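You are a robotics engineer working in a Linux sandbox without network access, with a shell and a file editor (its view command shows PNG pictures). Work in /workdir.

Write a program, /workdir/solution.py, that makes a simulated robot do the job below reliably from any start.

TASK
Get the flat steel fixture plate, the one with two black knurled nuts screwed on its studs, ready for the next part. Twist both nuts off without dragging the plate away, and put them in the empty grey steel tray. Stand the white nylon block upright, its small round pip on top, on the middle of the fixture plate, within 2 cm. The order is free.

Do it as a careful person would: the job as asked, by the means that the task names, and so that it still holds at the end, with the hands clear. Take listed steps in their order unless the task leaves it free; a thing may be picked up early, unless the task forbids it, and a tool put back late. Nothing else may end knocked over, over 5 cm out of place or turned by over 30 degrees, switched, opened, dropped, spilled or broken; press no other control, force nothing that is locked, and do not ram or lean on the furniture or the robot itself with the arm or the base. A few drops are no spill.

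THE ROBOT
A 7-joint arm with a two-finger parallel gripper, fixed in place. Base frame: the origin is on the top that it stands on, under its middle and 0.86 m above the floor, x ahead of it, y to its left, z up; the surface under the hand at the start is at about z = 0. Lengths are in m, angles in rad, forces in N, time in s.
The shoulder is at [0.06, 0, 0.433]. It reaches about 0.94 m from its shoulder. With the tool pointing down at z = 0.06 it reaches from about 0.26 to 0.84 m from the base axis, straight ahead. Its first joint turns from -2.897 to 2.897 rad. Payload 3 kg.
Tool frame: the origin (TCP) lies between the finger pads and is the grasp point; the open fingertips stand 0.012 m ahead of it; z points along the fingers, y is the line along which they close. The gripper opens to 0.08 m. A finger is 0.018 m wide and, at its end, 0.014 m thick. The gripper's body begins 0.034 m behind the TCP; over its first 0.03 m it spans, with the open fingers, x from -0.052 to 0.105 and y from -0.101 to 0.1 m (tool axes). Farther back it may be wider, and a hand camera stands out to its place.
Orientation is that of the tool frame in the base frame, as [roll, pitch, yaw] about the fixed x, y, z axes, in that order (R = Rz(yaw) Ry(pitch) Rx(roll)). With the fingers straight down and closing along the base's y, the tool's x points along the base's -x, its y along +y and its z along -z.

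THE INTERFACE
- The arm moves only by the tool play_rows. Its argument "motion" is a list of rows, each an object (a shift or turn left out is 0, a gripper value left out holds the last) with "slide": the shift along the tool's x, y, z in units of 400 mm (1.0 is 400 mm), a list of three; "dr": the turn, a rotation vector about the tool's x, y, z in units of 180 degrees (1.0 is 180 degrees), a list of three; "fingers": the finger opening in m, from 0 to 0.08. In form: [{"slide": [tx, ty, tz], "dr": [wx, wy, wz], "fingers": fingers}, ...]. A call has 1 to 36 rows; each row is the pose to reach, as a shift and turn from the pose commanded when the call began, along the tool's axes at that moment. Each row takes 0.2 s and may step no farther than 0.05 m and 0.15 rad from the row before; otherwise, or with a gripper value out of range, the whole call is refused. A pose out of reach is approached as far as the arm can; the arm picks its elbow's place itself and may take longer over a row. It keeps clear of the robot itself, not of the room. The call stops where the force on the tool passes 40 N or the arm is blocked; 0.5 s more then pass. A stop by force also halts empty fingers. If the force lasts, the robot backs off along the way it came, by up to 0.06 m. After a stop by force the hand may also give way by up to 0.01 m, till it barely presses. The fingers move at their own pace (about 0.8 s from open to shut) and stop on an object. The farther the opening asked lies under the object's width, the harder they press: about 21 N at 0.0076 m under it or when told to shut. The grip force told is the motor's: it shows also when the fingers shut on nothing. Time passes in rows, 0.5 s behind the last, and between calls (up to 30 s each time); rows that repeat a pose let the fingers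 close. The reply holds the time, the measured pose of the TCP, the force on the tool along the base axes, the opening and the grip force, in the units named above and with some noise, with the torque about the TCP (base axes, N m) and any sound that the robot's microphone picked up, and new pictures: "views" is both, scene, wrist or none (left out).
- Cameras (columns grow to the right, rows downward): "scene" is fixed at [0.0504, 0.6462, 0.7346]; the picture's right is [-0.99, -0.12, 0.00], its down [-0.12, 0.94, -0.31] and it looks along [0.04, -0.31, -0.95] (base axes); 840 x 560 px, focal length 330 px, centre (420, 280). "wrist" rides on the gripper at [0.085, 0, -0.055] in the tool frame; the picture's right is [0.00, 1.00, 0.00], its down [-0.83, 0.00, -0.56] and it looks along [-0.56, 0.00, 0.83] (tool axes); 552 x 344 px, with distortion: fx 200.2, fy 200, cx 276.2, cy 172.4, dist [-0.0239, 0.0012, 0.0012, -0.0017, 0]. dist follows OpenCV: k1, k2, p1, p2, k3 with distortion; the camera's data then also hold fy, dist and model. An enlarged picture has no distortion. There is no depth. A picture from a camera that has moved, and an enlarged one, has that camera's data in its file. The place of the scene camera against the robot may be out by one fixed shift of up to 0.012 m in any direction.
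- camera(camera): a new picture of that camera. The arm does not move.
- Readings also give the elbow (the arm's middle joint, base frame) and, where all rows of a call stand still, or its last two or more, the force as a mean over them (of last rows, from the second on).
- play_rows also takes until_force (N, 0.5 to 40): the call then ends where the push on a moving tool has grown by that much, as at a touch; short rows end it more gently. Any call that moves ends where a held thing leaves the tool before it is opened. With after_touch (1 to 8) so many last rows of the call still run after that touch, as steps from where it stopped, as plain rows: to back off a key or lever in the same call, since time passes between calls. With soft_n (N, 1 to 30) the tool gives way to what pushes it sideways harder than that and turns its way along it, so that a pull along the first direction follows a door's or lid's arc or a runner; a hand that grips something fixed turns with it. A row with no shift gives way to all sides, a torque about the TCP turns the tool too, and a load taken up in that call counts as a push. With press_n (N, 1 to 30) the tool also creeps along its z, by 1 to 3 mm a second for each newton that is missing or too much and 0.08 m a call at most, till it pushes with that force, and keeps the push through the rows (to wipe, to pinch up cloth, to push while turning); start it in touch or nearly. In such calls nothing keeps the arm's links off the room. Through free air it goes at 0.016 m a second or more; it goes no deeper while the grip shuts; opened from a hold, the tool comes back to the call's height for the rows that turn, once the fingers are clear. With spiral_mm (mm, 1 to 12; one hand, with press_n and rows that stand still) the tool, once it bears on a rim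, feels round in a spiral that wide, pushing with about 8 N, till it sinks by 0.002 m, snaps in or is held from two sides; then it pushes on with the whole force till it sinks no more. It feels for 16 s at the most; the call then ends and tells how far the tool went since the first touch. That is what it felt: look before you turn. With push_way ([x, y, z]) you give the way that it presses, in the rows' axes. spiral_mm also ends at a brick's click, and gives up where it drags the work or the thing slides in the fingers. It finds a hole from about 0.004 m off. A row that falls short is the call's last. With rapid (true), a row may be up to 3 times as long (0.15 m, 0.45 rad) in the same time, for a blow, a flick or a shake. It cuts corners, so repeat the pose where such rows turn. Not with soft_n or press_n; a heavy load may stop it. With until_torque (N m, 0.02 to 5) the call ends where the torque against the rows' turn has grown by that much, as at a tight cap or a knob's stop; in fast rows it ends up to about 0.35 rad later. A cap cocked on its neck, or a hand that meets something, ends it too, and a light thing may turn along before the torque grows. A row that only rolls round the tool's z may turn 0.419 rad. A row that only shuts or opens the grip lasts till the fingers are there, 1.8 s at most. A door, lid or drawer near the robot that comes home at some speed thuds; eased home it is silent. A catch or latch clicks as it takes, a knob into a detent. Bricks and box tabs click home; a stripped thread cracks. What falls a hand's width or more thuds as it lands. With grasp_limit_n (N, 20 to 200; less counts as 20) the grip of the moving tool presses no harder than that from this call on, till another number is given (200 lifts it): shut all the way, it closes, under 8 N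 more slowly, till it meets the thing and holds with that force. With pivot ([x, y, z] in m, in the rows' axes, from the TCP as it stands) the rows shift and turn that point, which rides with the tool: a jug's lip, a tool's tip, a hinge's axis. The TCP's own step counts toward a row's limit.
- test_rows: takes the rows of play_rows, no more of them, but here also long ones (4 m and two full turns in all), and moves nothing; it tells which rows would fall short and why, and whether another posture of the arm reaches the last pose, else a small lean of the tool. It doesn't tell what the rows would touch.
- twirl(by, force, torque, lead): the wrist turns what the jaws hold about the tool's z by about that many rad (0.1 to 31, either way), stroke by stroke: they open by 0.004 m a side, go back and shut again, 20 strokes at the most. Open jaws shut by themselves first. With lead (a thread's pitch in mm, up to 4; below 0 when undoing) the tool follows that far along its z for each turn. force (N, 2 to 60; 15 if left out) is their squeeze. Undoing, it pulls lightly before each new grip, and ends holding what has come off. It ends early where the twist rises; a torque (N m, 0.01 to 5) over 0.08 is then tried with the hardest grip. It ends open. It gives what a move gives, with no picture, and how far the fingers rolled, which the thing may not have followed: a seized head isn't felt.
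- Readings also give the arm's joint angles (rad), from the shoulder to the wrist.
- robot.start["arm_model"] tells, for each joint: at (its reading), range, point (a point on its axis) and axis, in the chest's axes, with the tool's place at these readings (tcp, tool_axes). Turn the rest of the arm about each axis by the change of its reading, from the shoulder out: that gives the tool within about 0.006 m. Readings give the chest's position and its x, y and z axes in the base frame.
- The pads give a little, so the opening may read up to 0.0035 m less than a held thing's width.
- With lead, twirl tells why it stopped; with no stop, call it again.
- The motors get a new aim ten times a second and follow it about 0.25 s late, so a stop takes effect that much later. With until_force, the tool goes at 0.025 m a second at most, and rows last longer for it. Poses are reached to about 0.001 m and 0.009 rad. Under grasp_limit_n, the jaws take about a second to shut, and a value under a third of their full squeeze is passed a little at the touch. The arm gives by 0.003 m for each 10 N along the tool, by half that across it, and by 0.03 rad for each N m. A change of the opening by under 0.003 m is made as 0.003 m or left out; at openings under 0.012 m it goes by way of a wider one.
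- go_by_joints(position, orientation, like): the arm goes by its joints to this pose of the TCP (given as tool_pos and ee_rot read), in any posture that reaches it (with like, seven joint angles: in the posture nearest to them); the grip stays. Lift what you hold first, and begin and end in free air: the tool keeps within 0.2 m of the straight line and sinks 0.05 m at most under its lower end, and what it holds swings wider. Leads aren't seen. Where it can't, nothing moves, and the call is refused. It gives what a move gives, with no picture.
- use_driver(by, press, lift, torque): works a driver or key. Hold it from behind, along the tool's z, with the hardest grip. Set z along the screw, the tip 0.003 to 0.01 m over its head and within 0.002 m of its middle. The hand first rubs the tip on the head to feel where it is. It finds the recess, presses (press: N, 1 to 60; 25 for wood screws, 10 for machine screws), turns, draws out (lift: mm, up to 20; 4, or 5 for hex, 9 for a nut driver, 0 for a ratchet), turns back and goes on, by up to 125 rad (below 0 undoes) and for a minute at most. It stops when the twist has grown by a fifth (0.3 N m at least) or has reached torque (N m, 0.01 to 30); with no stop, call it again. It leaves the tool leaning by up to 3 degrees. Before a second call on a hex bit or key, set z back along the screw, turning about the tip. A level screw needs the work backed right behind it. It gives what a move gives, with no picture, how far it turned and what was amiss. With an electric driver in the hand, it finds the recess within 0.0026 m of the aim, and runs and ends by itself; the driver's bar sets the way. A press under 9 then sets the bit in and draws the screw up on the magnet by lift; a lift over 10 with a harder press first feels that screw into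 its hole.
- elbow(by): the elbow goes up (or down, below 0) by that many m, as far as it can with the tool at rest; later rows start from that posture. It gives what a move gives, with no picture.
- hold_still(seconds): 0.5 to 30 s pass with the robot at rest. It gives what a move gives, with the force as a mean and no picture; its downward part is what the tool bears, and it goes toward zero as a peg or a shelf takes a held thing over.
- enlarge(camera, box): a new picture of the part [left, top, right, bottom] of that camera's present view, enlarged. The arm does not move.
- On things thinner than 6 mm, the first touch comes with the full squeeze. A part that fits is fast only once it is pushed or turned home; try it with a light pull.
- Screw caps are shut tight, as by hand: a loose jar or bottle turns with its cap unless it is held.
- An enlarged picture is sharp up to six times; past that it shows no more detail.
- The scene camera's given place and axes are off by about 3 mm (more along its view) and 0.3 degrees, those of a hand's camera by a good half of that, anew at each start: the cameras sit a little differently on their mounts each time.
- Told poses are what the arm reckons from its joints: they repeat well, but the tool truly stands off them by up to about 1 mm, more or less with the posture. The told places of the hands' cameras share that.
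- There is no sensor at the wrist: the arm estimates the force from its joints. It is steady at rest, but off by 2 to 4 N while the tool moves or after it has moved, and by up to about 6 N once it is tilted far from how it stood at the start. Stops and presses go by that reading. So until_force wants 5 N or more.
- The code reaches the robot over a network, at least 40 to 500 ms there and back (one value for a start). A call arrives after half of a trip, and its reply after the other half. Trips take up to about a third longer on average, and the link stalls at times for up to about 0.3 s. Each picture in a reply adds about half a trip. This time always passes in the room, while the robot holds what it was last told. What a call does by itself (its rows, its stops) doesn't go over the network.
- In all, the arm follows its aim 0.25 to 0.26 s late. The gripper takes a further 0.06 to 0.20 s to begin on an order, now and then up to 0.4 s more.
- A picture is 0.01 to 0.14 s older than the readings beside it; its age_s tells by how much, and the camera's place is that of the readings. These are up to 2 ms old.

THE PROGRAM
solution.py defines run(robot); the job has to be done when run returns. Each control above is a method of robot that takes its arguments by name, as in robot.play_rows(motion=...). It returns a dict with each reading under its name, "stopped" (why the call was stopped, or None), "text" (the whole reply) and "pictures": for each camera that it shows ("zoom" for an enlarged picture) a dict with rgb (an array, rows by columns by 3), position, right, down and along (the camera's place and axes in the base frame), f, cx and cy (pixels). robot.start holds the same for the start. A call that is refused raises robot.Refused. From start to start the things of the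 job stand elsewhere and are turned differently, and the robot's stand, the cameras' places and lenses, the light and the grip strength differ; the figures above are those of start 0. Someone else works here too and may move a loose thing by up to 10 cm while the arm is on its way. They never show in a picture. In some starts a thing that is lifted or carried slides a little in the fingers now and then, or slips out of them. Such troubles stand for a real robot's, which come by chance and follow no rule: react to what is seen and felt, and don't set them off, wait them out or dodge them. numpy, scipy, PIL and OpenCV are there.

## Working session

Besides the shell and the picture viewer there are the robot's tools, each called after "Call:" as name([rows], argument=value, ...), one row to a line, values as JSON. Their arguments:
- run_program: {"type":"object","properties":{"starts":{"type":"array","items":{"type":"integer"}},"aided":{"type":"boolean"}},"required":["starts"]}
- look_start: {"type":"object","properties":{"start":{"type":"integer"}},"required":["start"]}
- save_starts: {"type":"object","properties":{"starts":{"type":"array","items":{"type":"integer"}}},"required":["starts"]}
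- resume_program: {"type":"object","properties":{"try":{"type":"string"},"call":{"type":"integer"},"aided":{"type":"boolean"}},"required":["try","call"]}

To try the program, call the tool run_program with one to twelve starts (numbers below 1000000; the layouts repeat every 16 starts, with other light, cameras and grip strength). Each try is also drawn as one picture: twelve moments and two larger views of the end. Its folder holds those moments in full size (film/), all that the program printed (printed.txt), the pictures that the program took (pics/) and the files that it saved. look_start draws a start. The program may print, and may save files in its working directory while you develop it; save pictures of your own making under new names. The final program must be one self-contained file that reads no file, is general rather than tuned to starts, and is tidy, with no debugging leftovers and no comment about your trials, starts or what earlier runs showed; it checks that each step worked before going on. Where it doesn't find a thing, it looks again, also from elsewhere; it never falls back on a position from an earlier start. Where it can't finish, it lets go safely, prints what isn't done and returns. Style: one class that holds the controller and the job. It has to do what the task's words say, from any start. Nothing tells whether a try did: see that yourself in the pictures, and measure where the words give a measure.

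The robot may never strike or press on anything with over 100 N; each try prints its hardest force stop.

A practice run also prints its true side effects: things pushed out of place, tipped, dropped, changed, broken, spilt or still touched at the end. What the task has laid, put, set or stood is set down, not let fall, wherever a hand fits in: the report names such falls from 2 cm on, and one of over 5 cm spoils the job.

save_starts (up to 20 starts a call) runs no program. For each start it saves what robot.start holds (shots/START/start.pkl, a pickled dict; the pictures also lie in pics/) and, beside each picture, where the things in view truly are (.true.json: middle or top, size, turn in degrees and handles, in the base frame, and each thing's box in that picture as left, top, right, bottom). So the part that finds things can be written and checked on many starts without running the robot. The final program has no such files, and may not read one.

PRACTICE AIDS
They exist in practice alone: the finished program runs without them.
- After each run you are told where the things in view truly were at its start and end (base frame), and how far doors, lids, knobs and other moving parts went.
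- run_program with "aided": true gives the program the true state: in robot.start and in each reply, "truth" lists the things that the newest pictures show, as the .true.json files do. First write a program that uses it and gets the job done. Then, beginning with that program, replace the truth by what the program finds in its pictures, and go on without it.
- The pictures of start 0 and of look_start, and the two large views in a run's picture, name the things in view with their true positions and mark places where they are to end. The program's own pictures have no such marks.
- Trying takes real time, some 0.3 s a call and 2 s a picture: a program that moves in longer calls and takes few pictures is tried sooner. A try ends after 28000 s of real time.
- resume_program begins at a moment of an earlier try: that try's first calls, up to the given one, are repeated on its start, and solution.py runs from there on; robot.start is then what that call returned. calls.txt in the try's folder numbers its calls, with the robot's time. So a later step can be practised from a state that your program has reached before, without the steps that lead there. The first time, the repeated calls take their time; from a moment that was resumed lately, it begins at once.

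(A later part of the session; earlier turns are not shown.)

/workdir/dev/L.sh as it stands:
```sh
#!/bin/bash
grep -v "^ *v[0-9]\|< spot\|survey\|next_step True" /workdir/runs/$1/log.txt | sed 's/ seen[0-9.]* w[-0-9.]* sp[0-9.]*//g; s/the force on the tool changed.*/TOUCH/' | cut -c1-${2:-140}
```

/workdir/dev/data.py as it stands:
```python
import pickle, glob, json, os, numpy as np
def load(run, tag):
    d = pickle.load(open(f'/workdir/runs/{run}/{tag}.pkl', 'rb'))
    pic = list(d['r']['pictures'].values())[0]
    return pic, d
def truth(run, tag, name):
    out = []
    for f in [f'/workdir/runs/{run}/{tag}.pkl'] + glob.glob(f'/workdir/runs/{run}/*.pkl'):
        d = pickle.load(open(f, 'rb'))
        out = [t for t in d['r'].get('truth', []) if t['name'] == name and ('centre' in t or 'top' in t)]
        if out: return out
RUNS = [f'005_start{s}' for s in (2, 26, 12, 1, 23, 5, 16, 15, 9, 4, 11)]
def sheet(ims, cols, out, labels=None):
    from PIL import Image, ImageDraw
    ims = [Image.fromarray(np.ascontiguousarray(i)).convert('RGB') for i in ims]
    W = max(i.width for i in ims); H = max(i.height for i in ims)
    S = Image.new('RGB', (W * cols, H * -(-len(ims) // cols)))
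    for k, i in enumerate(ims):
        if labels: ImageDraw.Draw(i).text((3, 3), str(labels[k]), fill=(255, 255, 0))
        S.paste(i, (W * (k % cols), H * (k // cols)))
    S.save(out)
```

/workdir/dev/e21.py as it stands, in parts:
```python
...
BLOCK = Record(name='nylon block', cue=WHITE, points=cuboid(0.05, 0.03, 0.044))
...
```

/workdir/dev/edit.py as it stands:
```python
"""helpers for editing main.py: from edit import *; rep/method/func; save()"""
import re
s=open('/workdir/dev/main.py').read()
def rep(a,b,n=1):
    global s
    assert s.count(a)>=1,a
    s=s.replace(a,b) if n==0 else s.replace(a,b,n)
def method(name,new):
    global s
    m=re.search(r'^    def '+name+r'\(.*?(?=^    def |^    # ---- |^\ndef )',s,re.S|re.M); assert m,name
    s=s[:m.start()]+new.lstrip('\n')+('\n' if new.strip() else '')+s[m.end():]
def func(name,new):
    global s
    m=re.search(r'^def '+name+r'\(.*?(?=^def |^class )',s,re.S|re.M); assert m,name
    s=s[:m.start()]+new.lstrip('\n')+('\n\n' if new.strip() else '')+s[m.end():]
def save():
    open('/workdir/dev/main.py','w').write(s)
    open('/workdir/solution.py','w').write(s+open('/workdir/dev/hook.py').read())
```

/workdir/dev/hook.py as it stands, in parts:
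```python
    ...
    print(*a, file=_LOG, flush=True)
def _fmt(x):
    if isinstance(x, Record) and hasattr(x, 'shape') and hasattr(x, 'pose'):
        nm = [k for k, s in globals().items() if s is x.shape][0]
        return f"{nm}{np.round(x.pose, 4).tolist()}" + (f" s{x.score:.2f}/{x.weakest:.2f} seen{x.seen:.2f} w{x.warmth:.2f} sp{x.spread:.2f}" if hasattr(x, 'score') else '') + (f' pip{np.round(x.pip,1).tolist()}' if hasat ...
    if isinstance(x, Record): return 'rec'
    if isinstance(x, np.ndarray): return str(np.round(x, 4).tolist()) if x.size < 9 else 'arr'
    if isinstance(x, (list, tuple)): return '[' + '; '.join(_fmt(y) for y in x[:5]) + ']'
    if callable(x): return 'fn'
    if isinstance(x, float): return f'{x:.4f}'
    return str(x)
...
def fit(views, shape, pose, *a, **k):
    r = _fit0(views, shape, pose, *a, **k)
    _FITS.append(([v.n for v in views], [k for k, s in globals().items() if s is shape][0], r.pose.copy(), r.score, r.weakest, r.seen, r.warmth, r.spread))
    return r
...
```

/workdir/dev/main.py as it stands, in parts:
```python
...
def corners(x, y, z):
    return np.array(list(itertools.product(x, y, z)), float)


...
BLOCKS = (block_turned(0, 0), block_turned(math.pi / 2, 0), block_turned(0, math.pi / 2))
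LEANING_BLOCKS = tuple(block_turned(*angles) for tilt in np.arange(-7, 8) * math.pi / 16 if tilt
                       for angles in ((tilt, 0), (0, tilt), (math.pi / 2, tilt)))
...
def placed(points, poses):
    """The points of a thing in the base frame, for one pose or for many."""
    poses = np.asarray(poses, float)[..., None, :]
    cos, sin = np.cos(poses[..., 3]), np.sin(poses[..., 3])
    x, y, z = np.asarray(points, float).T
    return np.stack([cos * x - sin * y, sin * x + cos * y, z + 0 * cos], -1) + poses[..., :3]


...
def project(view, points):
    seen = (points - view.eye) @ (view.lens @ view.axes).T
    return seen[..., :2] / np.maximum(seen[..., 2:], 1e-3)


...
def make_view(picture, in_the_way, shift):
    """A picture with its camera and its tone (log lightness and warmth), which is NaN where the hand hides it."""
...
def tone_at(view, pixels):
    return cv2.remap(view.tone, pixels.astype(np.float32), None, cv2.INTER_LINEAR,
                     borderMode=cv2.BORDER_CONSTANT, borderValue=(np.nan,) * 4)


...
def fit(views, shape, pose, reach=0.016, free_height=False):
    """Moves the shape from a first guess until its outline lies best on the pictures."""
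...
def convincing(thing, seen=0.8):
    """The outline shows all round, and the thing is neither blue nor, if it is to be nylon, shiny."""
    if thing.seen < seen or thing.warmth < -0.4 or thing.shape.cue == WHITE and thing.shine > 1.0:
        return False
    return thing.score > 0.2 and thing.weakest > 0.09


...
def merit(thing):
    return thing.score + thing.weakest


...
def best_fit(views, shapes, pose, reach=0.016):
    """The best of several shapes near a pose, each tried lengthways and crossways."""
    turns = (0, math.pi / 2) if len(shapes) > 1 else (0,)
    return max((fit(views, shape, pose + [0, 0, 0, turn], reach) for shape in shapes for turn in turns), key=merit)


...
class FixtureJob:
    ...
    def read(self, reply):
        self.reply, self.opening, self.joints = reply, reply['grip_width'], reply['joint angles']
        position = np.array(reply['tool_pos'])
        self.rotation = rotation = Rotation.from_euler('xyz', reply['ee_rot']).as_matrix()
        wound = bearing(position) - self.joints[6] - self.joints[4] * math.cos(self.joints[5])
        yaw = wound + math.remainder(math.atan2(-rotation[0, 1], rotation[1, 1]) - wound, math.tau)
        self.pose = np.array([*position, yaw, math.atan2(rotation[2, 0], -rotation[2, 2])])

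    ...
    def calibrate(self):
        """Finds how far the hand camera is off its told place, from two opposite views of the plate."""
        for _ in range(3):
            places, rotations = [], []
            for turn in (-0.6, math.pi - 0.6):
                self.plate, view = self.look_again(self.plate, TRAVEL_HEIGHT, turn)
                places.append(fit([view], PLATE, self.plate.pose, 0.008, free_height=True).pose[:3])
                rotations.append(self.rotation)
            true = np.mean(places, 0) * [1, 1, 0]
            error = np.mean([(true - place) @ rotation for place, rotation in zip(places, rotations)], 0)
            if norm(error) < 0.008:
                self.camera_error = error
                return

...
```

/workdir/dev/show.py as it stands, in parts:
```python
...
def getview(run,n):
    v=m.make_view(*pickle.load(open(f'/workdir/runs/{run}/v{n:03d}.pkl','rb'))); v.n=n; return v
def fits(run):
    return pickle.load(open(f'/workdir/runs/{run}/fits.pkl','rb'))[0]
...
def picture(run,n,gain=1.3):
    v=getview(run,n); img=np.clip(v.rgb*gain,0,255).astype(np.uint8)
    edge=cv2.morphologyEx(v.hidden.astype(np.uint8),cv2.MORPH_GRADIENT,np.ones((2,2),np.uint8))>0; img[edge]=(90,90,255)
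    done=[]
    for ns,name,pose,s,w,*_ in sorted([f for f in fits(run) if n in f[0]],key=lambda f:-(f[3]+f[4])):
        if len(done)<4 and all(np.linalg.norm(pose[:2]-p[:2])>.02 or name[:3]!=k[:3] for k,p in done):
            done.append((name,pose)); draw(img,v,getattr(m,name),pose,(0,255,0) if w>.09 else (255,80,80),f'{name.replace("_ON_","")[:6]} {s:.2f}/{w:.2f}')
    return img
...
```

View /workdir/view/a.png

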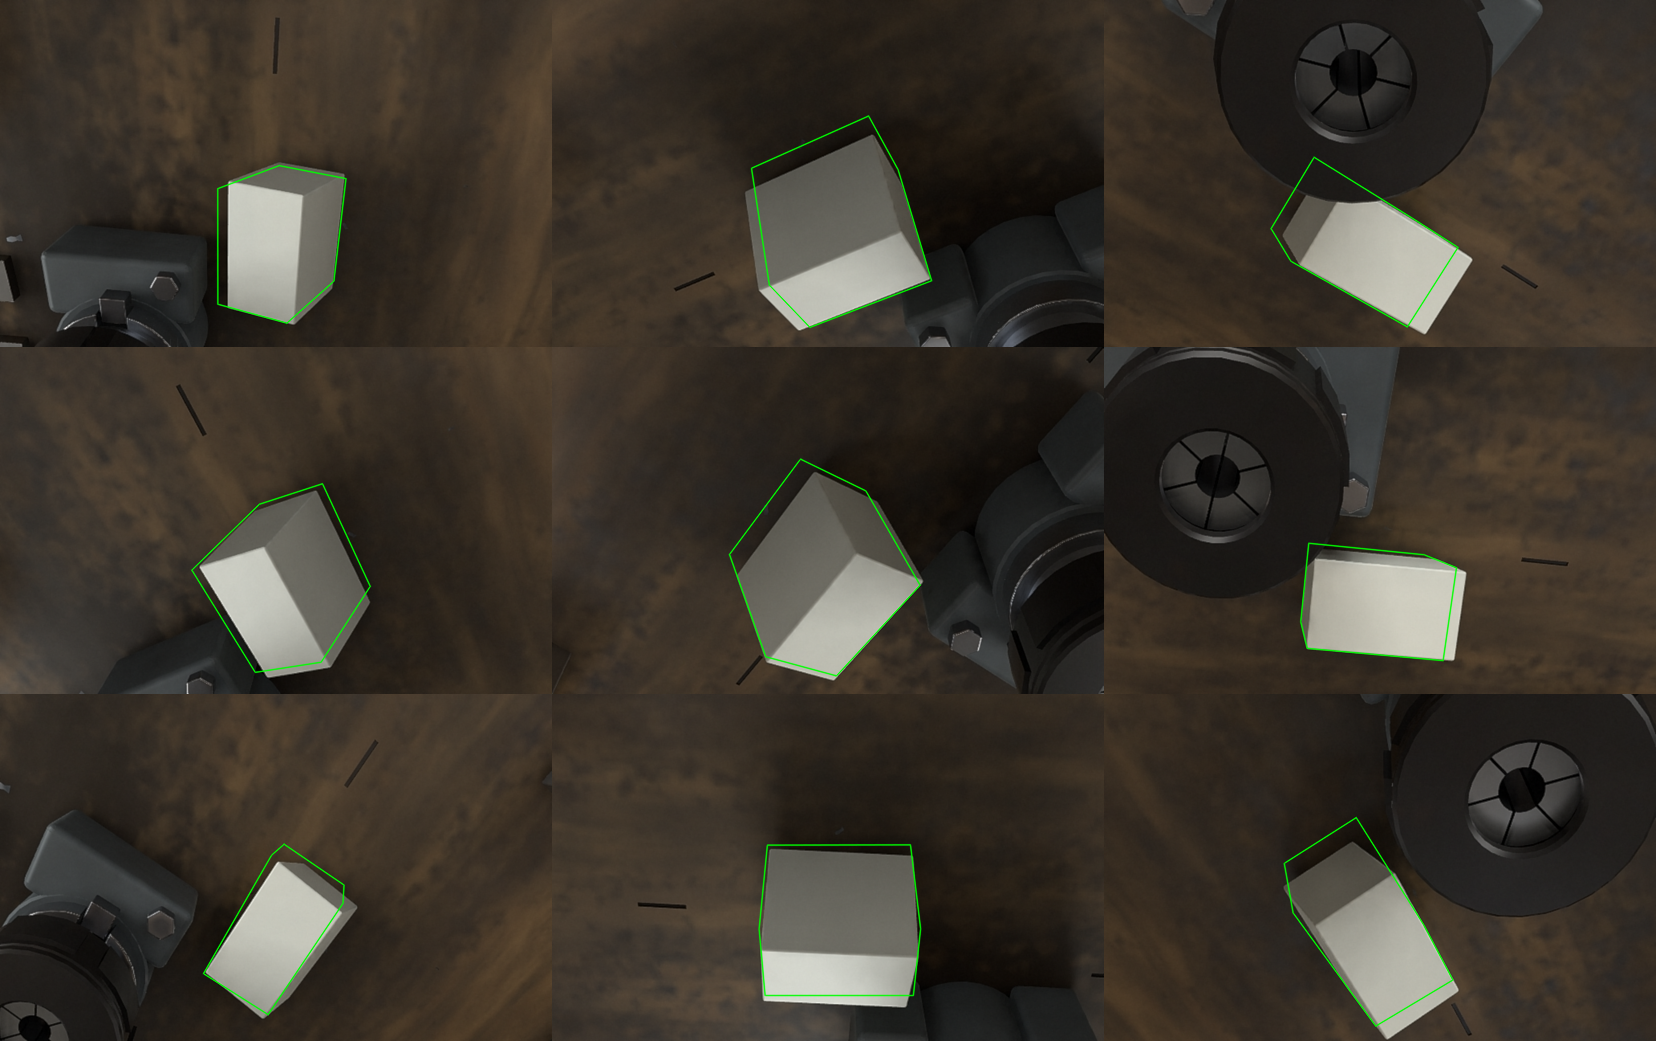

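```bash
cd /workdir/dev; cat > t22.py <<'E'
import sys,json,glob,time,numpy as np,cv2
sys.path.insert(0,'/workdir/dev')
import main as m
from PIL import Image
from data import sheet
from show import draw
from scipy.optimize import minimize
from scipy.spatial.transform import Rotation as R
D='/workdir/runs/021_start5008/pics/'
cam=np.array([[0,1,0],[-.83,0,-.56],[-.56,0,.83]])
def V(n,err=np.zeros(3)):
    p=json.load(open(f'{D}{n}_zoom.json')); p['rgb']=np.array(Image.open(f'{D}{n}_zoom.png').convert('RGB'))
    far=np.array(p['position'])+np.array(p['along'])+20*np.array(p['right'])
    rot=np.array([p['right'],p['down'],p['along']]).T@cam
    v=m.make_view(p,[np.array([far]*3)],rot@err); v.rot=rot; return v
ns=sorted(int(f.split('/')[-1].split('_')[0]) for f in glob.glob(D+'*_zoom.png')); print(ns[:8])
pl=[];ro=[]
for n in ns[2:4]:
    v=V(n); f=m.fit([v],m.PLATE,[.403,.403,0,.785]); f=m.fit([v],m.PLATE,f.pose,.008,free_height=True); print(n,f.pose,f.score); pl.append(f.pose[:3]); ro.append(v.rot)
true=np.mean(pl,0)*[1,1,0]; err=np.mean([(true-p)@r for p,r in zip(pl,ro)],0); print('err',err)
ims=[]
for g in [(334,336,338),(361,363,365),(375,377,379)]:
    vs=[V(n,err) for n in g]
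    b=m.best_fit(vs,m.BLOCKS+m.LEANING_BLOCKS,np.array([.408,.70,0,.7]))
    print(g,np.round(b.pose,4),f'{b.score:.2f}/{b.weakest:.2f}',b.shape.frame[:,2].round(2))
    res=sorted([(m.merit(f),tuple(s.frame[:,2].round(2)),tuple(s.frame[:,0].round(2)),f.pose.round(4)) for s in m.LEANING_BLOCKS for f in [m.fit(vs,s,[.403,.706,0,.785],.006,free_height=True)]],key=lambda e:-e[0])
    for r in res[:3]: print('   ',round(r[0],2),np.array(r[1]),np.array(r[2]),r[3])
E
python t22.py
```

```text
[4, 5, 7, 11, 15, 16, 18, 21]Traceback (most recent call last):
  File "/workdir/dev/t22.py", line 19, in <module>
    v=V(n); f=m.fit([v],m.PLATE,[.403,.403,0,.785]); f=m.fit([v],m.PLATE,f.pose,.008,free_height=True); print(n,f.pose,f.score); pl.append(f.pose[:3]); ro.append(v.rot)
  File "/workdir/dev/t22.py", line 12, in V
    p=json.load(open(f'{D}{n}_zoom.json')); p['rgb']=np.array(Image.open(f'{D}{n}_zoom.png').convert('RGB'))
                ~~~~^^^^^^^^^^^^^^^^^^^^^
FileNotFoundError: [Errno 2] No such file or directory: '/workdir/runs/021_start5008/pics/7_zoom.json'
```

```bash
cd /workdir/dev; sed -i "s/{D}{n}_zoom/{D}{n:03d}_zoom/g" t22.py; python t22.py
```

```text
[4, 5, 7, 11, 15, 16, 18, 21]
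7 [ 0.40794515  0.40539693 -0.0029184   0.785     ] 0.61381936
11 [ 0.39799725  0.40035424 -0.00276864  0.785     ] 0.5592306
err [ 0.00545428 -0.00114457 -0.00286595]
(334, 336, 338) [0.4025 0.7055 0.     0.786 ] 0.77/0.54 [0.   0.38 0.92]
    1.31 [0.   0.38 0.92] [ 1.  0. -0.] [4.025e-01 7.054e-01 2.000e-04 7.850e-01]
    0.82 [0.   0.56 0.83] [ 1.  0. -0.] [0.4028 0.7048 0.0018 0.785 ]
    0.66 [0.   0.2  0.98] [ 1.  0. -0.] [ 4.008e-01  7.071e-01 -6.000e-04  7.850e-01]
(361, 363, 365) [0.4026 0.7055 0.     0.786 ] 0.80/0.64 [0.   0.38 0.92]
    1.45 [0.   0.38 0.92] [ 1.  0. -0.] [4.028e-01 7.056e-01 2.000e-04 7.850e-01]
    0.66 [0.   0.56 0.83] [ 1.  0. -0.] [0.4045 0.704  0.0036 0.785 ]
    0.64 [0.   0.71 0.71] [ 1.  0. -0.] [4.033e-01 7.060e-01 6.000e-04 7.850e-01]
(375, 377, 379) [0.403  0.7057 0.     0.786 ] 0.83/0.70 [0.   0.38 0.92]
    1.54 [0.   0.38 0.92] [ 1.  0. -0.] [4.028e-01 7.055e-01 6.000e-04 7.850e-01]
    0.93 [0.   0.2  0.98] [ 1.  0. -0.] [ 0.4001  0.7073 -0.0019  0.785 ]
    0.69 [0.   0.56 0.83] [ 1.  0. -0.] [0.4044 0.7038 0.0046 0.785 ]
```

```bash
cd /workdir/runs; grep -h camera_error */log.txt | python -c "
import sys,re,numpy as np
E=np.unique(np.array([eval(re.search(r'\[.*\]',l).group(0)) for l in sys.stdin]),axis=0); print(len(E),E.mean(0).round(4),E.std(0).round(4)); print(np.sort(np.linalg.norm(E,axis=1)).round(4)[-15:])"; cd ../dev; cat e6.py; cat t9.py | head -50
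```

```text
57 [ 0.0001 -0.0001  0.0004] [0.0013 0.0011 0.0014]
[0.0025 0.0026 0.0026 0.0027 0.0028 0.0028 0.0029 0.0029 0.0029 0.0029
 0.0032 0.0033 0.0033 0.0038 0.0046]

def run(robot):
    """test: topple the block, then let the job's own loop stand it up again (nuts skipped)"""
    job = FixtureJob(robot)
    try:
        job.leave_start()
        job.plate = job.find((PLATE,), HOME); job.calibrate(); job.tray = job.find((TRAY,), job.plate.pose)
        job.nuts_in_tray = lambda: []; job.nuts_on_studs = lambda: []; job.nuts_wanted = 0
        job.take_next()
        k = int(abs(robot.start['tool_pos'][0]) * 1e4)
        spot = job.pose[:3] + (job.plate.pose[:3] - job.pose[:3]) * (0.3 if apart(job.pose, job.plate.pose) > 0.2 else 0)
        job.move(at_height(job.pose, 0.13)); job.move(np.array([*spot[:2], 0.13, job.pose[3], 0]))
        axis = [[1, 0, 0], [-1, 0, 0], [0, 1, 0], [0, -1, 0]][k % 4]
        _log('TOPPLE', axis)
        job.read(robot.play_rows(motion=[{'dr': (np.array(axis) * 0.12 * i / math.pi).tolist()} for i in range(1, 9)]))
        job.held = None; job.grip(0.08)
        job.read(robot.play_rows(motion=[{'dr': (-np.array(axis) * 0.12 * i / math.pi).tolist()} for i in range(1, 9)]))
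        job.get_clear()
        def stop():
            goal = at_height(job.pose, job.resting_height(*job.pose[3:], 0)); job.set_down(goal); job.block_stands = True
        job.stand_block = stop
        job.leave_start = lambda: None
        job.run()
    except Exception:
        _log(traceback.format_exc()); print(traceback.format_exc()[-400:])
    pickle.dump((_FITS, _TRAIL), open('fits.pkl', 'wb'))
STEPS = 10
import sys,math,time,pickle,numpy as np
import main as m
from show import *
np.set_printoptions(precision=3,suppress=True)
def job_for(run,vs,shape,pose,pip=m.UP,plate=(.438,.438),tray=(.615,.615)):
    job=m.FixtureJob.__new__(m.FixtureJob); job.held=None; job.blocked=[]
    job.plate=m.Record(shape=m.PLATE,pose=np.array([*plate,0,.785])); job.tray=m.Record(shape=m.TRAY,pose=np.array([*tray,0,.785]))
    pts=m.surface_points([getview(run,n) for n in vs]); pose=np.array(pose)
    local=m.placed(pts-pose[:3],[0,0,0,-pose[3]]); pts=pts[np.any(np.abs(local[:,:2])>shape.points[:,:2].max(0)+.013,1)]
    job.clearance=m.free_space(np.vstack([pts,m.solid(job.plate),m.solid(job.tray)]),pose)
    t=time.time(); th=m.Record(shape=shape,pose=pose,pip=np.array(pip,float))
    ps=lambda g:(lambda a:f'spare {a.spare:.3f} roll {a.roll:.2f} bend {a.bend:.2f}')(m.posture(g))
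    g,o=job.choose(job.grasps(th),'x'); print(run,g,round(o,3),'skew',round(math.remainder(g[3]-pose[3],math.pi/2),2),'room',round(job.room(g,o),4),ps(g),round(time.time()-t,1),'s')
    if th.pip[2]<.5:
        job.pose=g; job.rotation=m.attitude(g); job.opening=.03; job.grip=lambda w:None; job.take(th); job.block_home=np.array([.3,.6,0])
        job.carry=lambda goal: print('  aside',goal,'pip',m.attitude(goal)@job.held.pip,ps(goal)); job.set_down=lambda g:True; job.lay_aside()
if __name__=='__main__':
  for run in ('013_start212','013_start223'):
    for t in pickle.load(open(f'/workdir/runs/{run}/fits.pkl','rb'))[1][:60]:
        if abs(t[1][4])>.1 or t[1][2]<.045: a=m.posture(t[1]); print(t[1],np.round(t[4][2:],2),f'spare {a.spare:.3f} roll {a.roll:.2f} bend {a.bend:.2f}')
  job_for('013_start213',range(27,32),m.BLOCK,[0.4404, 0.7216, 0.0, 0.798])
  job_for('013_start219',range(94,99),m.BLOCK_ON_SIDE,[0.4372, 0.4394, 0.02, 0.7875],[.707,.707,0])
  job_for('013_start219',range(94,99),m.BLOCK_ON_SIDE,[0.4372, 0.4394, 0.02, 0.7875],[-.707,-.707,0])
  F=[f for f in fits('013_start219') if f[0]==list(range(59,64))]; p=F[0][2]
  for s in (1,-1): job_for('013_start219',range(59,64),m.BLOCK_ON_SIDE,p,s*np.array([math.cos(p[3]),math.sin(p[3]),0]))
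```

```bash
cd /workdir/dev; python - <<'E'
h=open('hook.py').read()
h=h.replace("nm = [k for k, s in globals().items() if s is x.shape][0]","nm = _name(x.shape)")
h=h.replace("[k for k, s in globals().items() if s is shape][0]","_name(shape)")
h=h.replace("def _fmt(x):","""def _name(shape):
    for k, s in globals().items():
        if s is shape: return k
    return 'BLOCK%d' % [s is shape for s in BLOCKS + LEANING_BLOCKS].index(True)
def _fmt(x):""")
h=h.replace("""def run(robot):
    job = FixtureJob(robot)""","""def _fresh(robot):
    if 'wrist' not in robot.start.get('pictures', {}):
        robot.start.setdefault('pictures', {})['wrist'] = robot.camera(camera='wrist')['pictures']['wrist']
def run(robot):
    _fresh(robot)
    job = FixtureJob(robot)""")
open('hook.py','w').write(h)
s=open('show.py').read()
s=s.replace("getattr(m,name)","((m.BLOCKS+m.LEANING_BLOCKS)[int(name[5:])] if name[:5]=='BLOCK' else getattr(m,name))").replace('[:6]','[:7]')
open('show.py','w').write(s)
from edit import *
rep("if norm(error) < 0.008:","if norm(error) < 0.012:")
save()
E
sed -n 18,50p main.py
```

```text
def corners(x, y, z):
    return np.array(list(itertools.product(x, y, z)), float)


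def block_turned(about_x, about_y):
    """The shape of the block when it has turned over so far; its pip lies along the third axis of its frame."""
    frame = Rotation.from_euler('xy', [about_x, about_y]).as_matrix()
    points = corners((-0.025, 0.025), (-0.015, 0.015), (-BLOCK_HEIGHT / 2, BLOCK_HEIGHT / 2)) @ frame.T
    return Record(name='nylon block', cue=WHITE, points=points - [0, 0, points[:, 2].min()], frame=frame)


# The things. A cue weighs how lightness, warmth and any change of lightness step from outside an outline to inside.
PLATE_TOP, TRAY_FLOOR, STUD_TOP, BLOCK_HEIGHT = 0.02, 0.004, 0.045, 0.044
NUT_SEAT, NUT_WIDTH, PITCH = 0.028, 0.028, 0.00175
STUDS = np.array([[-0.04, 0, 0], [0.04, 0, 0]])
RING = [(NUT_WIDTH / 2 * math.cos(a), NUT_WIDTH / 2 * math.sin(a)) for a in np.arange(24) * math.pi / 12]
WHITE, BLACK = (1, -0.5, 0), (-1, -0.5, 1)
PLATE = Record(name='fixture plate', cue=(0, -1.6, 0.5), points=corners((-0.07, 0.07), (-0.045, 0.045), (PLATE_TOP,)))
TRAY = Record(name='grey tray', cue=(0, -2, 0), points=corners((-0.1, 0.1), (-0.065, 0.065), (0, 0.04)))
NUT = Record(name='nut', cue=BLACK, points=np.array([[a, b, z] for a, b in RING for z in (0, 0.02)]))
NUT_ON_SIDE = Record(name='nut', cue=BLACK,
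                     points=np.array([[x, a, b + NUT_WIDTH / 2] for a, b in RING for x in (-0.01, 0.01)]))
NUTS = (NUT, NUT_ON_SIDE)
BLOCKS = (block_turned(0, 0), block_turned(math.pi / 2, 0), block_turned(0, math.pi / 2))
LEANING_BLOCKS = tuple(block_turned(*angles) for tilt in np.arange(-7, 8) * math.pi / 16 if tilt
                       for angles in ((tilt, 0), (0, tilt), (math.pi / 2, tilt)))

# The robot.
SHOULDER = np.array([0.06, 0.0, 0.433])
UPPER_ARM, FOREARM, FOREARM_CRANK, WRIST_OFFSET, HAND_LENGTH = 0.3265, 0.3925, 0.21, 0.088, 0.207
WRIST_TURNS, MID_TURN, HALF_STROKE = (-1.95, 3.5), 0.5, 1.8
LEANS, TIP, UPRIGHT = np.arange(-5, 11) / 10, 1.3, 0.99
```

Call:
resume_program(try="021_start5008", call=271)

```text
start 5008: the program ran to its end; ended at 1942 s after 745 calls; force stops 0; side effects: blank tipped; picture: runs/022_start5008/film.png
truly, at the start (base frame, m): fixture plate middle [0.403, 0.403, 0.023], turned 45.0 degrees; arbor tray top [0.58, 0.58, 0.004], turned 45.0 degrees; nylon blank middle [0.387, 0.699, 0.022], turned 45.0 degrees; knurled nut middle [0.375, 0.375, 0.038], turned 45.0 degrees; knurled nut middle [0.431, 0.431, 0.038], turned 45.0 degrees
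truly, at the end (base frame, m): fixture plate middle [0.401, 0.401, 0.023], turned 45.0 degrees; arbor tray top [0.58, 0.58, 0.004], turned 45.0 degrees; nylon blank middle [0.402, 0.574, 0.026], turned 150.0 degrees; knurled nut middle [0.53, 0.529, 0.014], turned -162.0 degrees
truly, parts that move: front bush slides from 0 (shut) to 16 (open) mm: 0 at the start, 0 to 0 on the way, 0 at the end; middle bench drawer slides from 0 (shut) to 360 (open) mm: 0 at the start, 0 to 0 on the way, 0 at the end; rear bush slides from 0 (shut) to 16 (open) mm: 0 at the start, 0 to 0 on the way, 0 at the end; press ram slides from 0 (shut) to 60 (open) mm: 0 at the start, 0 to 0 on the way, 0 at the end; press lever turns from 0 (shut) to 150 (open) degrees: 0 at the start, 0 to 0 on the way, 0 at the end; brass pip slides from 0 (shut) to 5 (open) mm: 0 at the start, 0 to 0 on the way, 0 at the end; aluminium pip slides from 0 (shut) to 5 (open) mm: -0 at the start, -0 to -0 on the way, -0 at the end; gauge needle turns from 0 (shut) to 360 (open) degrees: -0.1 at the start, -0.1 to -0.1 on the way, -0.1 at the end
Setback: the nylon block was not found.
Setback: the nylon block was not found.
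Setback: the nylon block was not found.
Setback: the nylon block was not found.
Setback: the nylon block was not found.
Setback: the nylon block was not found.
Setback: the nylon block was not found.
Setback: the nylon block was not found.
Setback: the nylon block was not found.
Setback: the nylon block was not found.
Setback: the nylon block was not found.
Setback: the nylon block was not found.
Not done: the block does not stand on the middle of the plate.
```

```bash
cd /workdir/dev; ./L.sh 022_start5008 170 | sed -n 1,48p; grep -n "spot\|  v[0-9]" ../runs/022_start5008/log.txt | sed -n 40,75p | cut -c1-260
```

```text
> leave_start [] t 542.8
> take_next [] t 563.4
 > find [[rec]; [0.42, 0.22, 0.36]] t 563.4
 < find PLATE[0.4049, 0.403, 0.0, 0.7943] s0.60/0.45
 > calibrate [] t 570.7
  < look_again [PLATE[0.4056, 0.4041, 0.0, 0.7943] s0.58/0.46; rec]
  < look_again [PLATE[0.3964, 0.3984, 0.0, 0.7943] s0.54/0.43; rec]
 > find [[rec]; [0.3964, 0.3984, 0.0, 0.7943]] t 579.6
 < find TRAY[0.579, 0.5811, 0.0, 0.7894] s0.43/0.20
  < look_again [TRAY[0.5796, 0.5793, 0.0, 0.7894] s0.45/0.33; rec]
 < nuts_in_tray [NUT[0.5624, 0.5611, 0.004, 0.5236] s0.62/0.25; NUT[0.5298, 0.529, 0.004, 1.5708] s0.52/0.04]
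  < look_again [PLATE[0.401, 0.401, 0.0, 0.7943] s0.55/0.44; rec]
 < nuts_on_studs []
 > look_at_block [] t 611.1
  > find [[rec; rec; rec]; [0.401, 0.401, 0.0, 0.7943]] t 611.1
  < find BLOCK0[0.4026, 0.7103, 0.0, 4.0242] s0.56/0.18
  > find [[rec; rec; rec]; [0.401, 0.401, 0.0, 0.7943]] t 633.1
  < find BLOCK0[0.4027, 0.7106, 0.0, 0.7568] s0.59/0.24
  > find [[rec; rec; rec]; [0.401, 0.401, 0.0, 0.7943]] t 655.8
  < find BLOCK0[0.4026, 0.7103, 0.0, 4.0242] s0.57/0.19
 < look_at_block BLOCK27[0.4028, 0.7055, 0.0, 3.9381] s0.82/0.69
 > pick_up [BLOCK27[0.4028, 0.7055, 0.0, 3.9381] s0.82/0.69] t 676.1
  > scan [BLOCK27[0.4028, 0.7055, 0.0, 3.9381] s0.82/0.69] t 676.1
  < scan BLOCK27[0.4032, 0.7059, 0.0, 3.9381]
  < choose [[0.4032, 0.7059, 0.0321, 2.3673, -0.4]; 0.0740]
  < still_there BLOCK27[0.4038, 0.7048, 0.0, 3.9381] s0.68/0.27
  > take [BLOCK27[0.4038, 0.7048, 0.0, 3.9381]] t 704.3
  < lifts_free True
> lay_aside [] t 708.7
 < choose [[0.4021, 0.575, 0.0349, 4.1888, -0.398]; 0.0599]
 > carry [[0.4021, 0.575, 0.0349, 4.1888, -0.398]] t 708.7
 > set_down [[0.4021, 0.575, 0.0349, 4.1888, -0.398]] t 713.6
    STOP 720.0 [0.4021, 0.5749, 0.0328, 4.194, -0.396] w 0.0499 F [-0.1, -1.0, -0.6] stopped in row 29: TOUCH
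 < set_down True
> take_next [] t 723.2
  < look_again [TRAY[0.5796, 0.5793, 0.0, 0.7894] s0.45/0.33; rec]
 < nuts_in_tray [NUT[0.5628, 0.5609, 0.004, 0.5236] s0.61/0.26; NUT[0.53, 0.5291, 0.004, 1.5708] s0.53/0.05]
  < look_again [PLATE[0.4013, 0.401, 0.0, 0.7943] s0.55/0.45; rec]
 < nuts_on_studs []
 > look_at_block [] t 748.6
  > find [[rec; rec; rec]; [0.4013, 0.401, 0.0, 0.7943]] t 748.6
  ! find RuntimeError('the nylon block was not found')
 ! look_at_block RuntimeError('the nylon block was not found')
! take_next RuntimeError('the nylon block was not found')
> get_clear [] t 828.6
> take_next [] t 831.2
  < look_again [TRAY[0.5794, 0.5796, 0.0, 0.7894] s0.46/0.32; rec]
 < nuts_in_tray [NUT[0.5625, 0.5611, 0.004, 1.5708] s0.61/0.24; NUT[0.5299, 0.5289, 0.004, 0.0] s0.52/0.05]
65:   < spot [BLOCK0[0.4019, 0.7109, 0.0, 4.0242] s0.58/0.42 seen1.00 w0.13 sp0.56; BLOCK1[0.2682, 0.8244, 0.0, 2.618] s0.32/0.05 seen0.83 w0.05 sp1.11; BLOCK0[0.5511, 0.7931, 0.0, 0.798] s0.32/0.04 seen1.00 w0.16 sp0.70; BLOCK1[0.1591, 0.443, 0.0, 0.908] s0.3
66:     v30 [0.4011, 0.4013, 0.3292, 2.3656, -0.001]
69:     v31 [0.4264, 0.6851, 0.2002, 3.5206, -0.002]
70:     v32 [0.3949, 0.66, 0.2, 1.4196, -0.009]
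71:     v33 [0.3524, 0.7139, 0.1992, -0.6826, -0.003]
76:     v34 [0.3763, 0.6511, 0.2503, 1.1256, -0.005]
77:     v35 [0.4227, 0.631, 0.2509, 1.1276, -0.002]
78:     v36 [0.4006, 0.6962, 0.2511, 1.1236, 0.004]
79:     v37 [0.3319, 0.6721, 0.2501, 1.1366, -0.014]
80:     v38 [0.356, 0.6068, 0.2507, 1.1266, -0.002]
83:     v39 [0.4031, 0.7056, 0.0915, 2.366, -0.396]
94:     v40 [0.572, 0.5725, 0.25, 0.8416, 0.007]
97:     v41 [0.5354, 0.6021, 0.2002, -0.4626, 0.002]
98:     v42 [0.5833, 0.5294, 0.2001, 1.6476, 0.002]
99:     v43 [0.5807, 0.5632, 0.2, 3.7406, 0.004]
101:  < spot [NUT[0.5628, 0.5609, 0.004, 0.5236] s0.61/0.26 seen1.00 w0.10 sp0.80; NUT[0.53, 0.5291, 0.004, 1.5708] s0.53/0.05 seen1.00 w0.11 sp0.92; NUT[0.6004, 0.6794, 0.004, 0.0] s0.23/0.03 seen0.81 w0.03 sp1.14; NUT_ON_SIDE[0.6257, 0.6816, 0.0, 2.618] s0.2
103:     v44 [0.4002, 0.4015, 0.1709, 2.3586, -0.004]
108:     v45 [0.4025, 0.4015, 0.3302, 0.8676, 0.016]
109:   < spot [BLOCK2[0.0295, 0.8335, 0.0, 2.352] s0.40/0.03 seen0.72 w0.22 sp1.30; BLOCK1[0.4059, 0.5917, 0.0, 2.618] s0.36/0.01 seen1.00 w0.11 sp1.09; BLOCK1[0.0971, 0.6885, 0.0, 3.6652] s0.34/-0.00 seen1.00 w-0.09 sp1.84; BLOCK1[0.0278, 0.8095, 0.0, 1.5708]
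110:     v46 [0.4016, 0.4011, 0.3297, 2.3616, -0.002]
111:   < spot [BLOCK1[0.0441, 0.8511, 0.0, 3.1416] s0.44/0.06 seen1.00 w0.17 sp1.17; BLOCK1[0.0103, 0.8232, 0.0, 3.425] s0.39/0.09 seen1.00 w0.17 sp1.01; BLOCK1[0.0751, 0.8886, 0.0, 4.5732] s0.39/0.03 seen1.00 w0.20 sp1.14; BLOCK0[0.0969, 0.5074, 0.0, 0.798] s
112:     v47 [0.4016, 0.4011, 0.3297, 2.3616, -0.002]
113:     v48 [0.4016, 0.4011, 0.3297, 2.3616, -0.002]
114:     v49 [0.4016, 0.4011, 0.3297, 2.3616, -0.002]
115:     v50 [0.4008, 0.4006, 0.3296, 3.9636, -0.002]
116:   < spot [BLOCK1[0.3962, 0.5845, 0.0, 4.1888] s0.47/0.19 seen0.66 w0.11 sp0.85; BLOCK1[-0.2267, 0.3532, 0.0, 3.9486] s0.38/0.12 seen0.72 w0.01 sp0.94; BLOCK0[0.4133, 0.4511, 0.02, 0.8574] s0.29/0.03 seen1.00 w0.15 sp0.41; BLOCK0[0.4488, 0.4163, 0.02, 3.85
117:     v51 [0.4008, 0.4006, 0.3296, 3.9636, -0.002]
118:     v52 [0.4008, 0.4006, 0.3296, 3.9636, -0.002]
119:     v53 [0.4014, 0.4008, 0.3302, -0.6336, 0.005]
120:   < spot [BLOCK0[0.4032, 0.5779, 0.0, 2.618] s0.40/-0.02 seen1.00 w0.10 sp1.01; BLOCK2[0.5533, 0.7751, 0.0, 2.3175] s0.31/-0.01 seen0.83 w0.20 sp1.04; BLOCK1[0.355, 0.3889, 0.02, 3.9054] s0.30/-0.02 seen1.00 w0.12 sp0.33; BLOCK2[0.4042, 0.448, 0.02, 0.861
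121:     v54 [0.4202, 0.2204, 0.3306, 0.5516, 0.0]
122:   < spot [BLOCK0[0.4014, 0.58, 0.0, 2.618] s0.45/0.25 seen1.00 w0.11 sp0.89; BLOCK0[0.3905, 0.3469, 0.02, 0.7134] s0.31/-0.01 seen1.00 w0.10 sp0.09; BLOCK0[0.1519, 0.4101, 0.0, 3.416] s0.27/0.01 seen0.69 w0.17 sp1.69; BLOCK0[0.5547, 0.8148, 0.0, 2.0944] s
123:     v55 [0.4202, 0.2204, 0.3306, 0.5516, 0.0]
124:     v56 [0.42, 0.2196, 0.3304, 2.0456, 0.005]
125:   < spot [BLOCK1[-0.0591, 0.7681, 0.0, 3.1416] s0.51/0.24 seen1.00 w0.13 sp0.97; BLOCK0[-0.1459, 0.0463, 0.0, 0.2492] s0.41/0.03 seen0.70 w0.03 sp0.28; BLOCK1[0.1316, 0.6754, 0.0, 2.5749] s0.31/0.10 seen1.00 w-0.17 sp0.47; BLOCK0[0.0788, 0.6956, 0.0, 2.17
126:     v57 [0.42, 0.2196, 0.3304, 2.0456, 0.005]
```

```bash
cd /workdir/dev; cat > t23.py <<'E'
import sys,re,glob,pickle,numpy as np,cv2
import main as m
from show import getview
from numpy.linalg import norm
OLD={'BLOCK':(m.BLOCKS[0],0),'BLOCK_ON_SIDE':(m.BLOCKS[1],np.pi/2),'BLOCK_ON_END':(m.BLOCKS[2],0)}
def cases():
    for f in sorted(glob.glob('../runs/01[6-9]_*/log.txt')+glob.glob('../runs/02*/log.txt')):
        run=f.split('/')[2]; vs=[]
        for l in open(f):
            g=re.match(r' *v(\d+) ',l)
            if g: vs.append(int(g.group(1)))
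            g=re.search(r'< look_at_block (BLOCK\w*)(\[[^]]*\])',l)
            if g:
                n=g.group(1); sh,t=OLD[n] if n in OLD else ((m.BLOCKS+m.LEANING_BLOCKS)[int(n[5:])],0)
                yield run,vs[-3:],n,m.Record(shape=sh,pose=np.array(eval(g.group(2)))+[0,0,0,t])
ticks=np.linspace(-.008,.008,17); A=m.corners(ticks,ticks,[1])
Q=np.c_[A,A[:,0]**2,A[:,1]**2,A[:,0]*A[:,1]]
def relief(views,block,side):
    frame=block.shape.frame
    patch=m.corners(ticks,ticks,[side*.022])@frame.T+block.shape.points.mean(0)
    patch,way=m.placed(patch,block.pose),m.placed([side*frame[:,2]],[0,0,0,block.pose[3]])[0]
    tones=[m.tone_at(v,m.project(v,patch)[None])[0,:,0] for v in views if way@(v.eye-patch[0])>.15*norm(v.eye-patch[0])]
    tones=[t for t in tones if np.isfinite(t).all()]
    f=lambda t:np.ptp(np.percentile(t,[3,97]))
    return ' '.join(f'{f(t):.2f}/{f(t-A@np.linalg.lstsq(A,t,rcond=None)[0]):.2f}' for t in tones)
if __name__=='__main__':
  seen={}
  for run,vs,n,b in cases():
    seen[run,n]=seen.get((run,n),0)+1
    if seen[run,n]>2: continue
    views=[getview(run,k) for k in vs]
    print(run[:3],run[9:],n[5:],f'z{b.pose[2]:.2f}',relief(views,b,1),'|',relief(views,b,-1))
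E
python t23.py > /tmp/t23.txt; wc -l /tmp/t23.txt; grep -v "^... [0-9]*  z" /tmp/t23.txt; echo; grep "^... [0-9]*  z" /tmp/t23.txt | python -c "
import sys,re,numpy as np
R=[]
for l in sys.stdin:
    v=np.array([[float(a),float(b)] for a,b in re.findall(r'([\d.]+)/([\d.]+)',l)]); R.append((v[:,1].max(),l.strip()))
for r in sorted(R)[:14]: print(r[1])
print(np.percentile([r[0] for r in R],[0,10,50,90]))"
```

```text
100 /tmp/t23.txt
018 257 _ON_SIDE z0.00 0.53/0.55 | 0.13/0.04
018 262 _ON_SIDE z0.00 0.64/0.49 | 0.07/0.02
018 262 _ON_SIDE z0.00 0.04/0.02 | 0.52/0.40
018 263 _ON_SIDE z0.00  | 0.05/0.02
018 263 _ON_SIDE z0.00  | 0.06/0.02
022 5008 27 z0.00 0.11/0.03 0.08/0.02 0.07/0.02 | 

016 215  z0.00 0.16/0.14 0.24/0.21 0.21/0.19 |
019 271  z0.00 0.15/0.10 0.25/0.21 0.17/0.14 |
019 243  z0.00 0.19/0.18 0.26/0.22 0.25/0.21 |
016 213  z0.00 0.22/0.16 0.27/0.22 0.24/0.23 |
017 243  z0.00 0.22/0.18 0.26/0.23 0.23/0.22 |
019 243  z0.00 0.25/0.19 0.26/0.23 0.27/0.21 |
018 259  z0.00 0.21/0.18 0.26/0.24 0.25/0.20 |
018 256  z0.00 0.26/0.23 0.30/0.25 0.28/0.22 |
017 243  z0.00 0.23/0.18 0.28/0.26 0.26/0.21 |
020 293  z0.00 0.16/0.15 0.26/0.26 0.21/0.19 |
019 259  z0.00 0.20/0.16 0.31/0.27 0.26/0.23 |
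020 299  z0.02 0.36/0.27 0.32/0.26 0.36/0.23 |
016 213  z0.02 0.36/0.21 0.34/0.27 0.37/0.28 |
016 227  z0.00 0.25/0.21 0.30/0.28 0.27/0.22 |
[0.21  0.263 0.34  0.37 ]
```

```bash
cd /workdir/dev; cat > t24.py <<'E'
import sys,re,glob,pickle,numpy as np,time
import main as m
from show import getview,fits
from multiprocessing import Pool
def one(a):
    run,n,pose=a; v=getview(run,n)
    b0=m.best_fit([v],m.BLOCKS,pose,.01); b=m.best_fit([v],m.LEANING_BLOCKS,pose,.01)
    return run,n,b0.pose.round(3),f'{b0.score:.2f}/{b0.weakest:.2f}',m.convincing(b0,.95),b.pose.round(3),f'{b.score:.2f}/{b.weakest:.2f} sh{b.shine:.2f} w{b.warmth:.2f}',m.convincing(b,.95)
jobs=[]
for run in ['022_start5008','017_start240','018_start263','017_start243']:
    F=fits(run); by={}
    for f in F:
        if len(f[0])==1 and f[1].startswith('BLOCK'): by.setdefault(f[0][0],[]).append(f)
    J=[(run,n,max(fs,key=lambda f:f[3]+f[4])[2]) for n,fs in by.items() if len(fs)==6]
    jobs+=J[:45]
print(len(jobs))
with Pool(6) as p:
    for r in p.map(one,jobs):
        if r[-1] and not r[4] or abs(r[2][0]-.402)+abs(r[2][1]-.575)<.03 and r[0][:3]=='022': print(*r)
E
OMP_NUM_THREADS=1 timeout 550 python t24.py
```

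```text
91
022_start5008 14 [0.404 0.708 0.    0.935] 0.47/0.02 False [0.403 0.707 0.    0.785] 0.83/0.70 sh0.74 w0.13 True
022_start5008 21 [0.404 0.709 0.    0.859] 0.51/0.05 False [0.403 0.707 0.    0.806] 0.83/0.70 sh0.75 w0.13 True
022_start5008 28 [0.404 0.709 0.    0.859] 0.50/0.04 False [0.403 0.707 0.    0.789] 0.82/0.70 sh0.75 w0.13 True
022_start5008 51 [0.398 0.581 0.    5.792] 0.61/0.26 False [0.401 0.574 0.    5.76 ] 0.79/0.69 sh0.08 w0.10 False
022_start5008 55 [0.404 0.584 0.    2.618] 0.36/-0.01 False [0.401 0.575 0.    2.618] 0.74/0.53 sh0.78 w0.11 True
022_start5008 58 [0.139 0.68  0.    4.033] 0.33/-0.06 False [0.153 0.658 0.    5.467] 0.37/0.10 sh0.28 w-0.17 True
022_start5008 64 [0.403 0.584 0.    2.62 ] 0.34/-0.03 False [0.401 0.574 0.    2.62 ] 0.75/0.53 sh0.78 w0.11 True
022_start5008 68 [0.4   0.586 0.    2.618] 0.33/-0.02 False [0.4   0.576 0.    2.618] 0.71/0.45 sh0.77 w0.10 True
022_start5008 83 [0.397 0.584 0.    4.189] 0.57/0.26 False [0.401 0.574 0.    5.76 ] 0.78/0.67 sh0.11 w0.10 False
022_start5008 86 [0.404 0.584 0.    2.618] 0.38/-0.01 False [0.401 0.575 0.    2.618] 0.76/0.56 sh0.75 w0.11 True
022_start5008 91 [0.396 0.597 0.    3.039] 0.27/-0.04 False [0.4   0.576 0.    2.618] 0.74/0.51 sh0.74 w0.10 False
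022_start5008 97 [0.403 0.584 0.    2.618] 0.35/-0.03 False [0.401 0.575 0.    2.618] 0.76/0.55 sh0.76 w0.11 True
022_start5008 102 [0.4   0.587 0.    2.618] 0.33/-0.02 False [0.4   0.577 0.    2.618] 0.71/0.44 sh0.76 w0.10 True
022_start5008 117 [0.396 0.585 0.    4.189] 0.57/0.24 False [0.401 0.574 0.    5.76 ] 0.78/0.68 sh0.13 w0.10 False
022_start5008 120 [0.404 0.584 0.    2.618] 0.37/-0.01 False [0.401 0.575 0.    2.618] 0.74/0.54 sh0.78 w0.11 True
```

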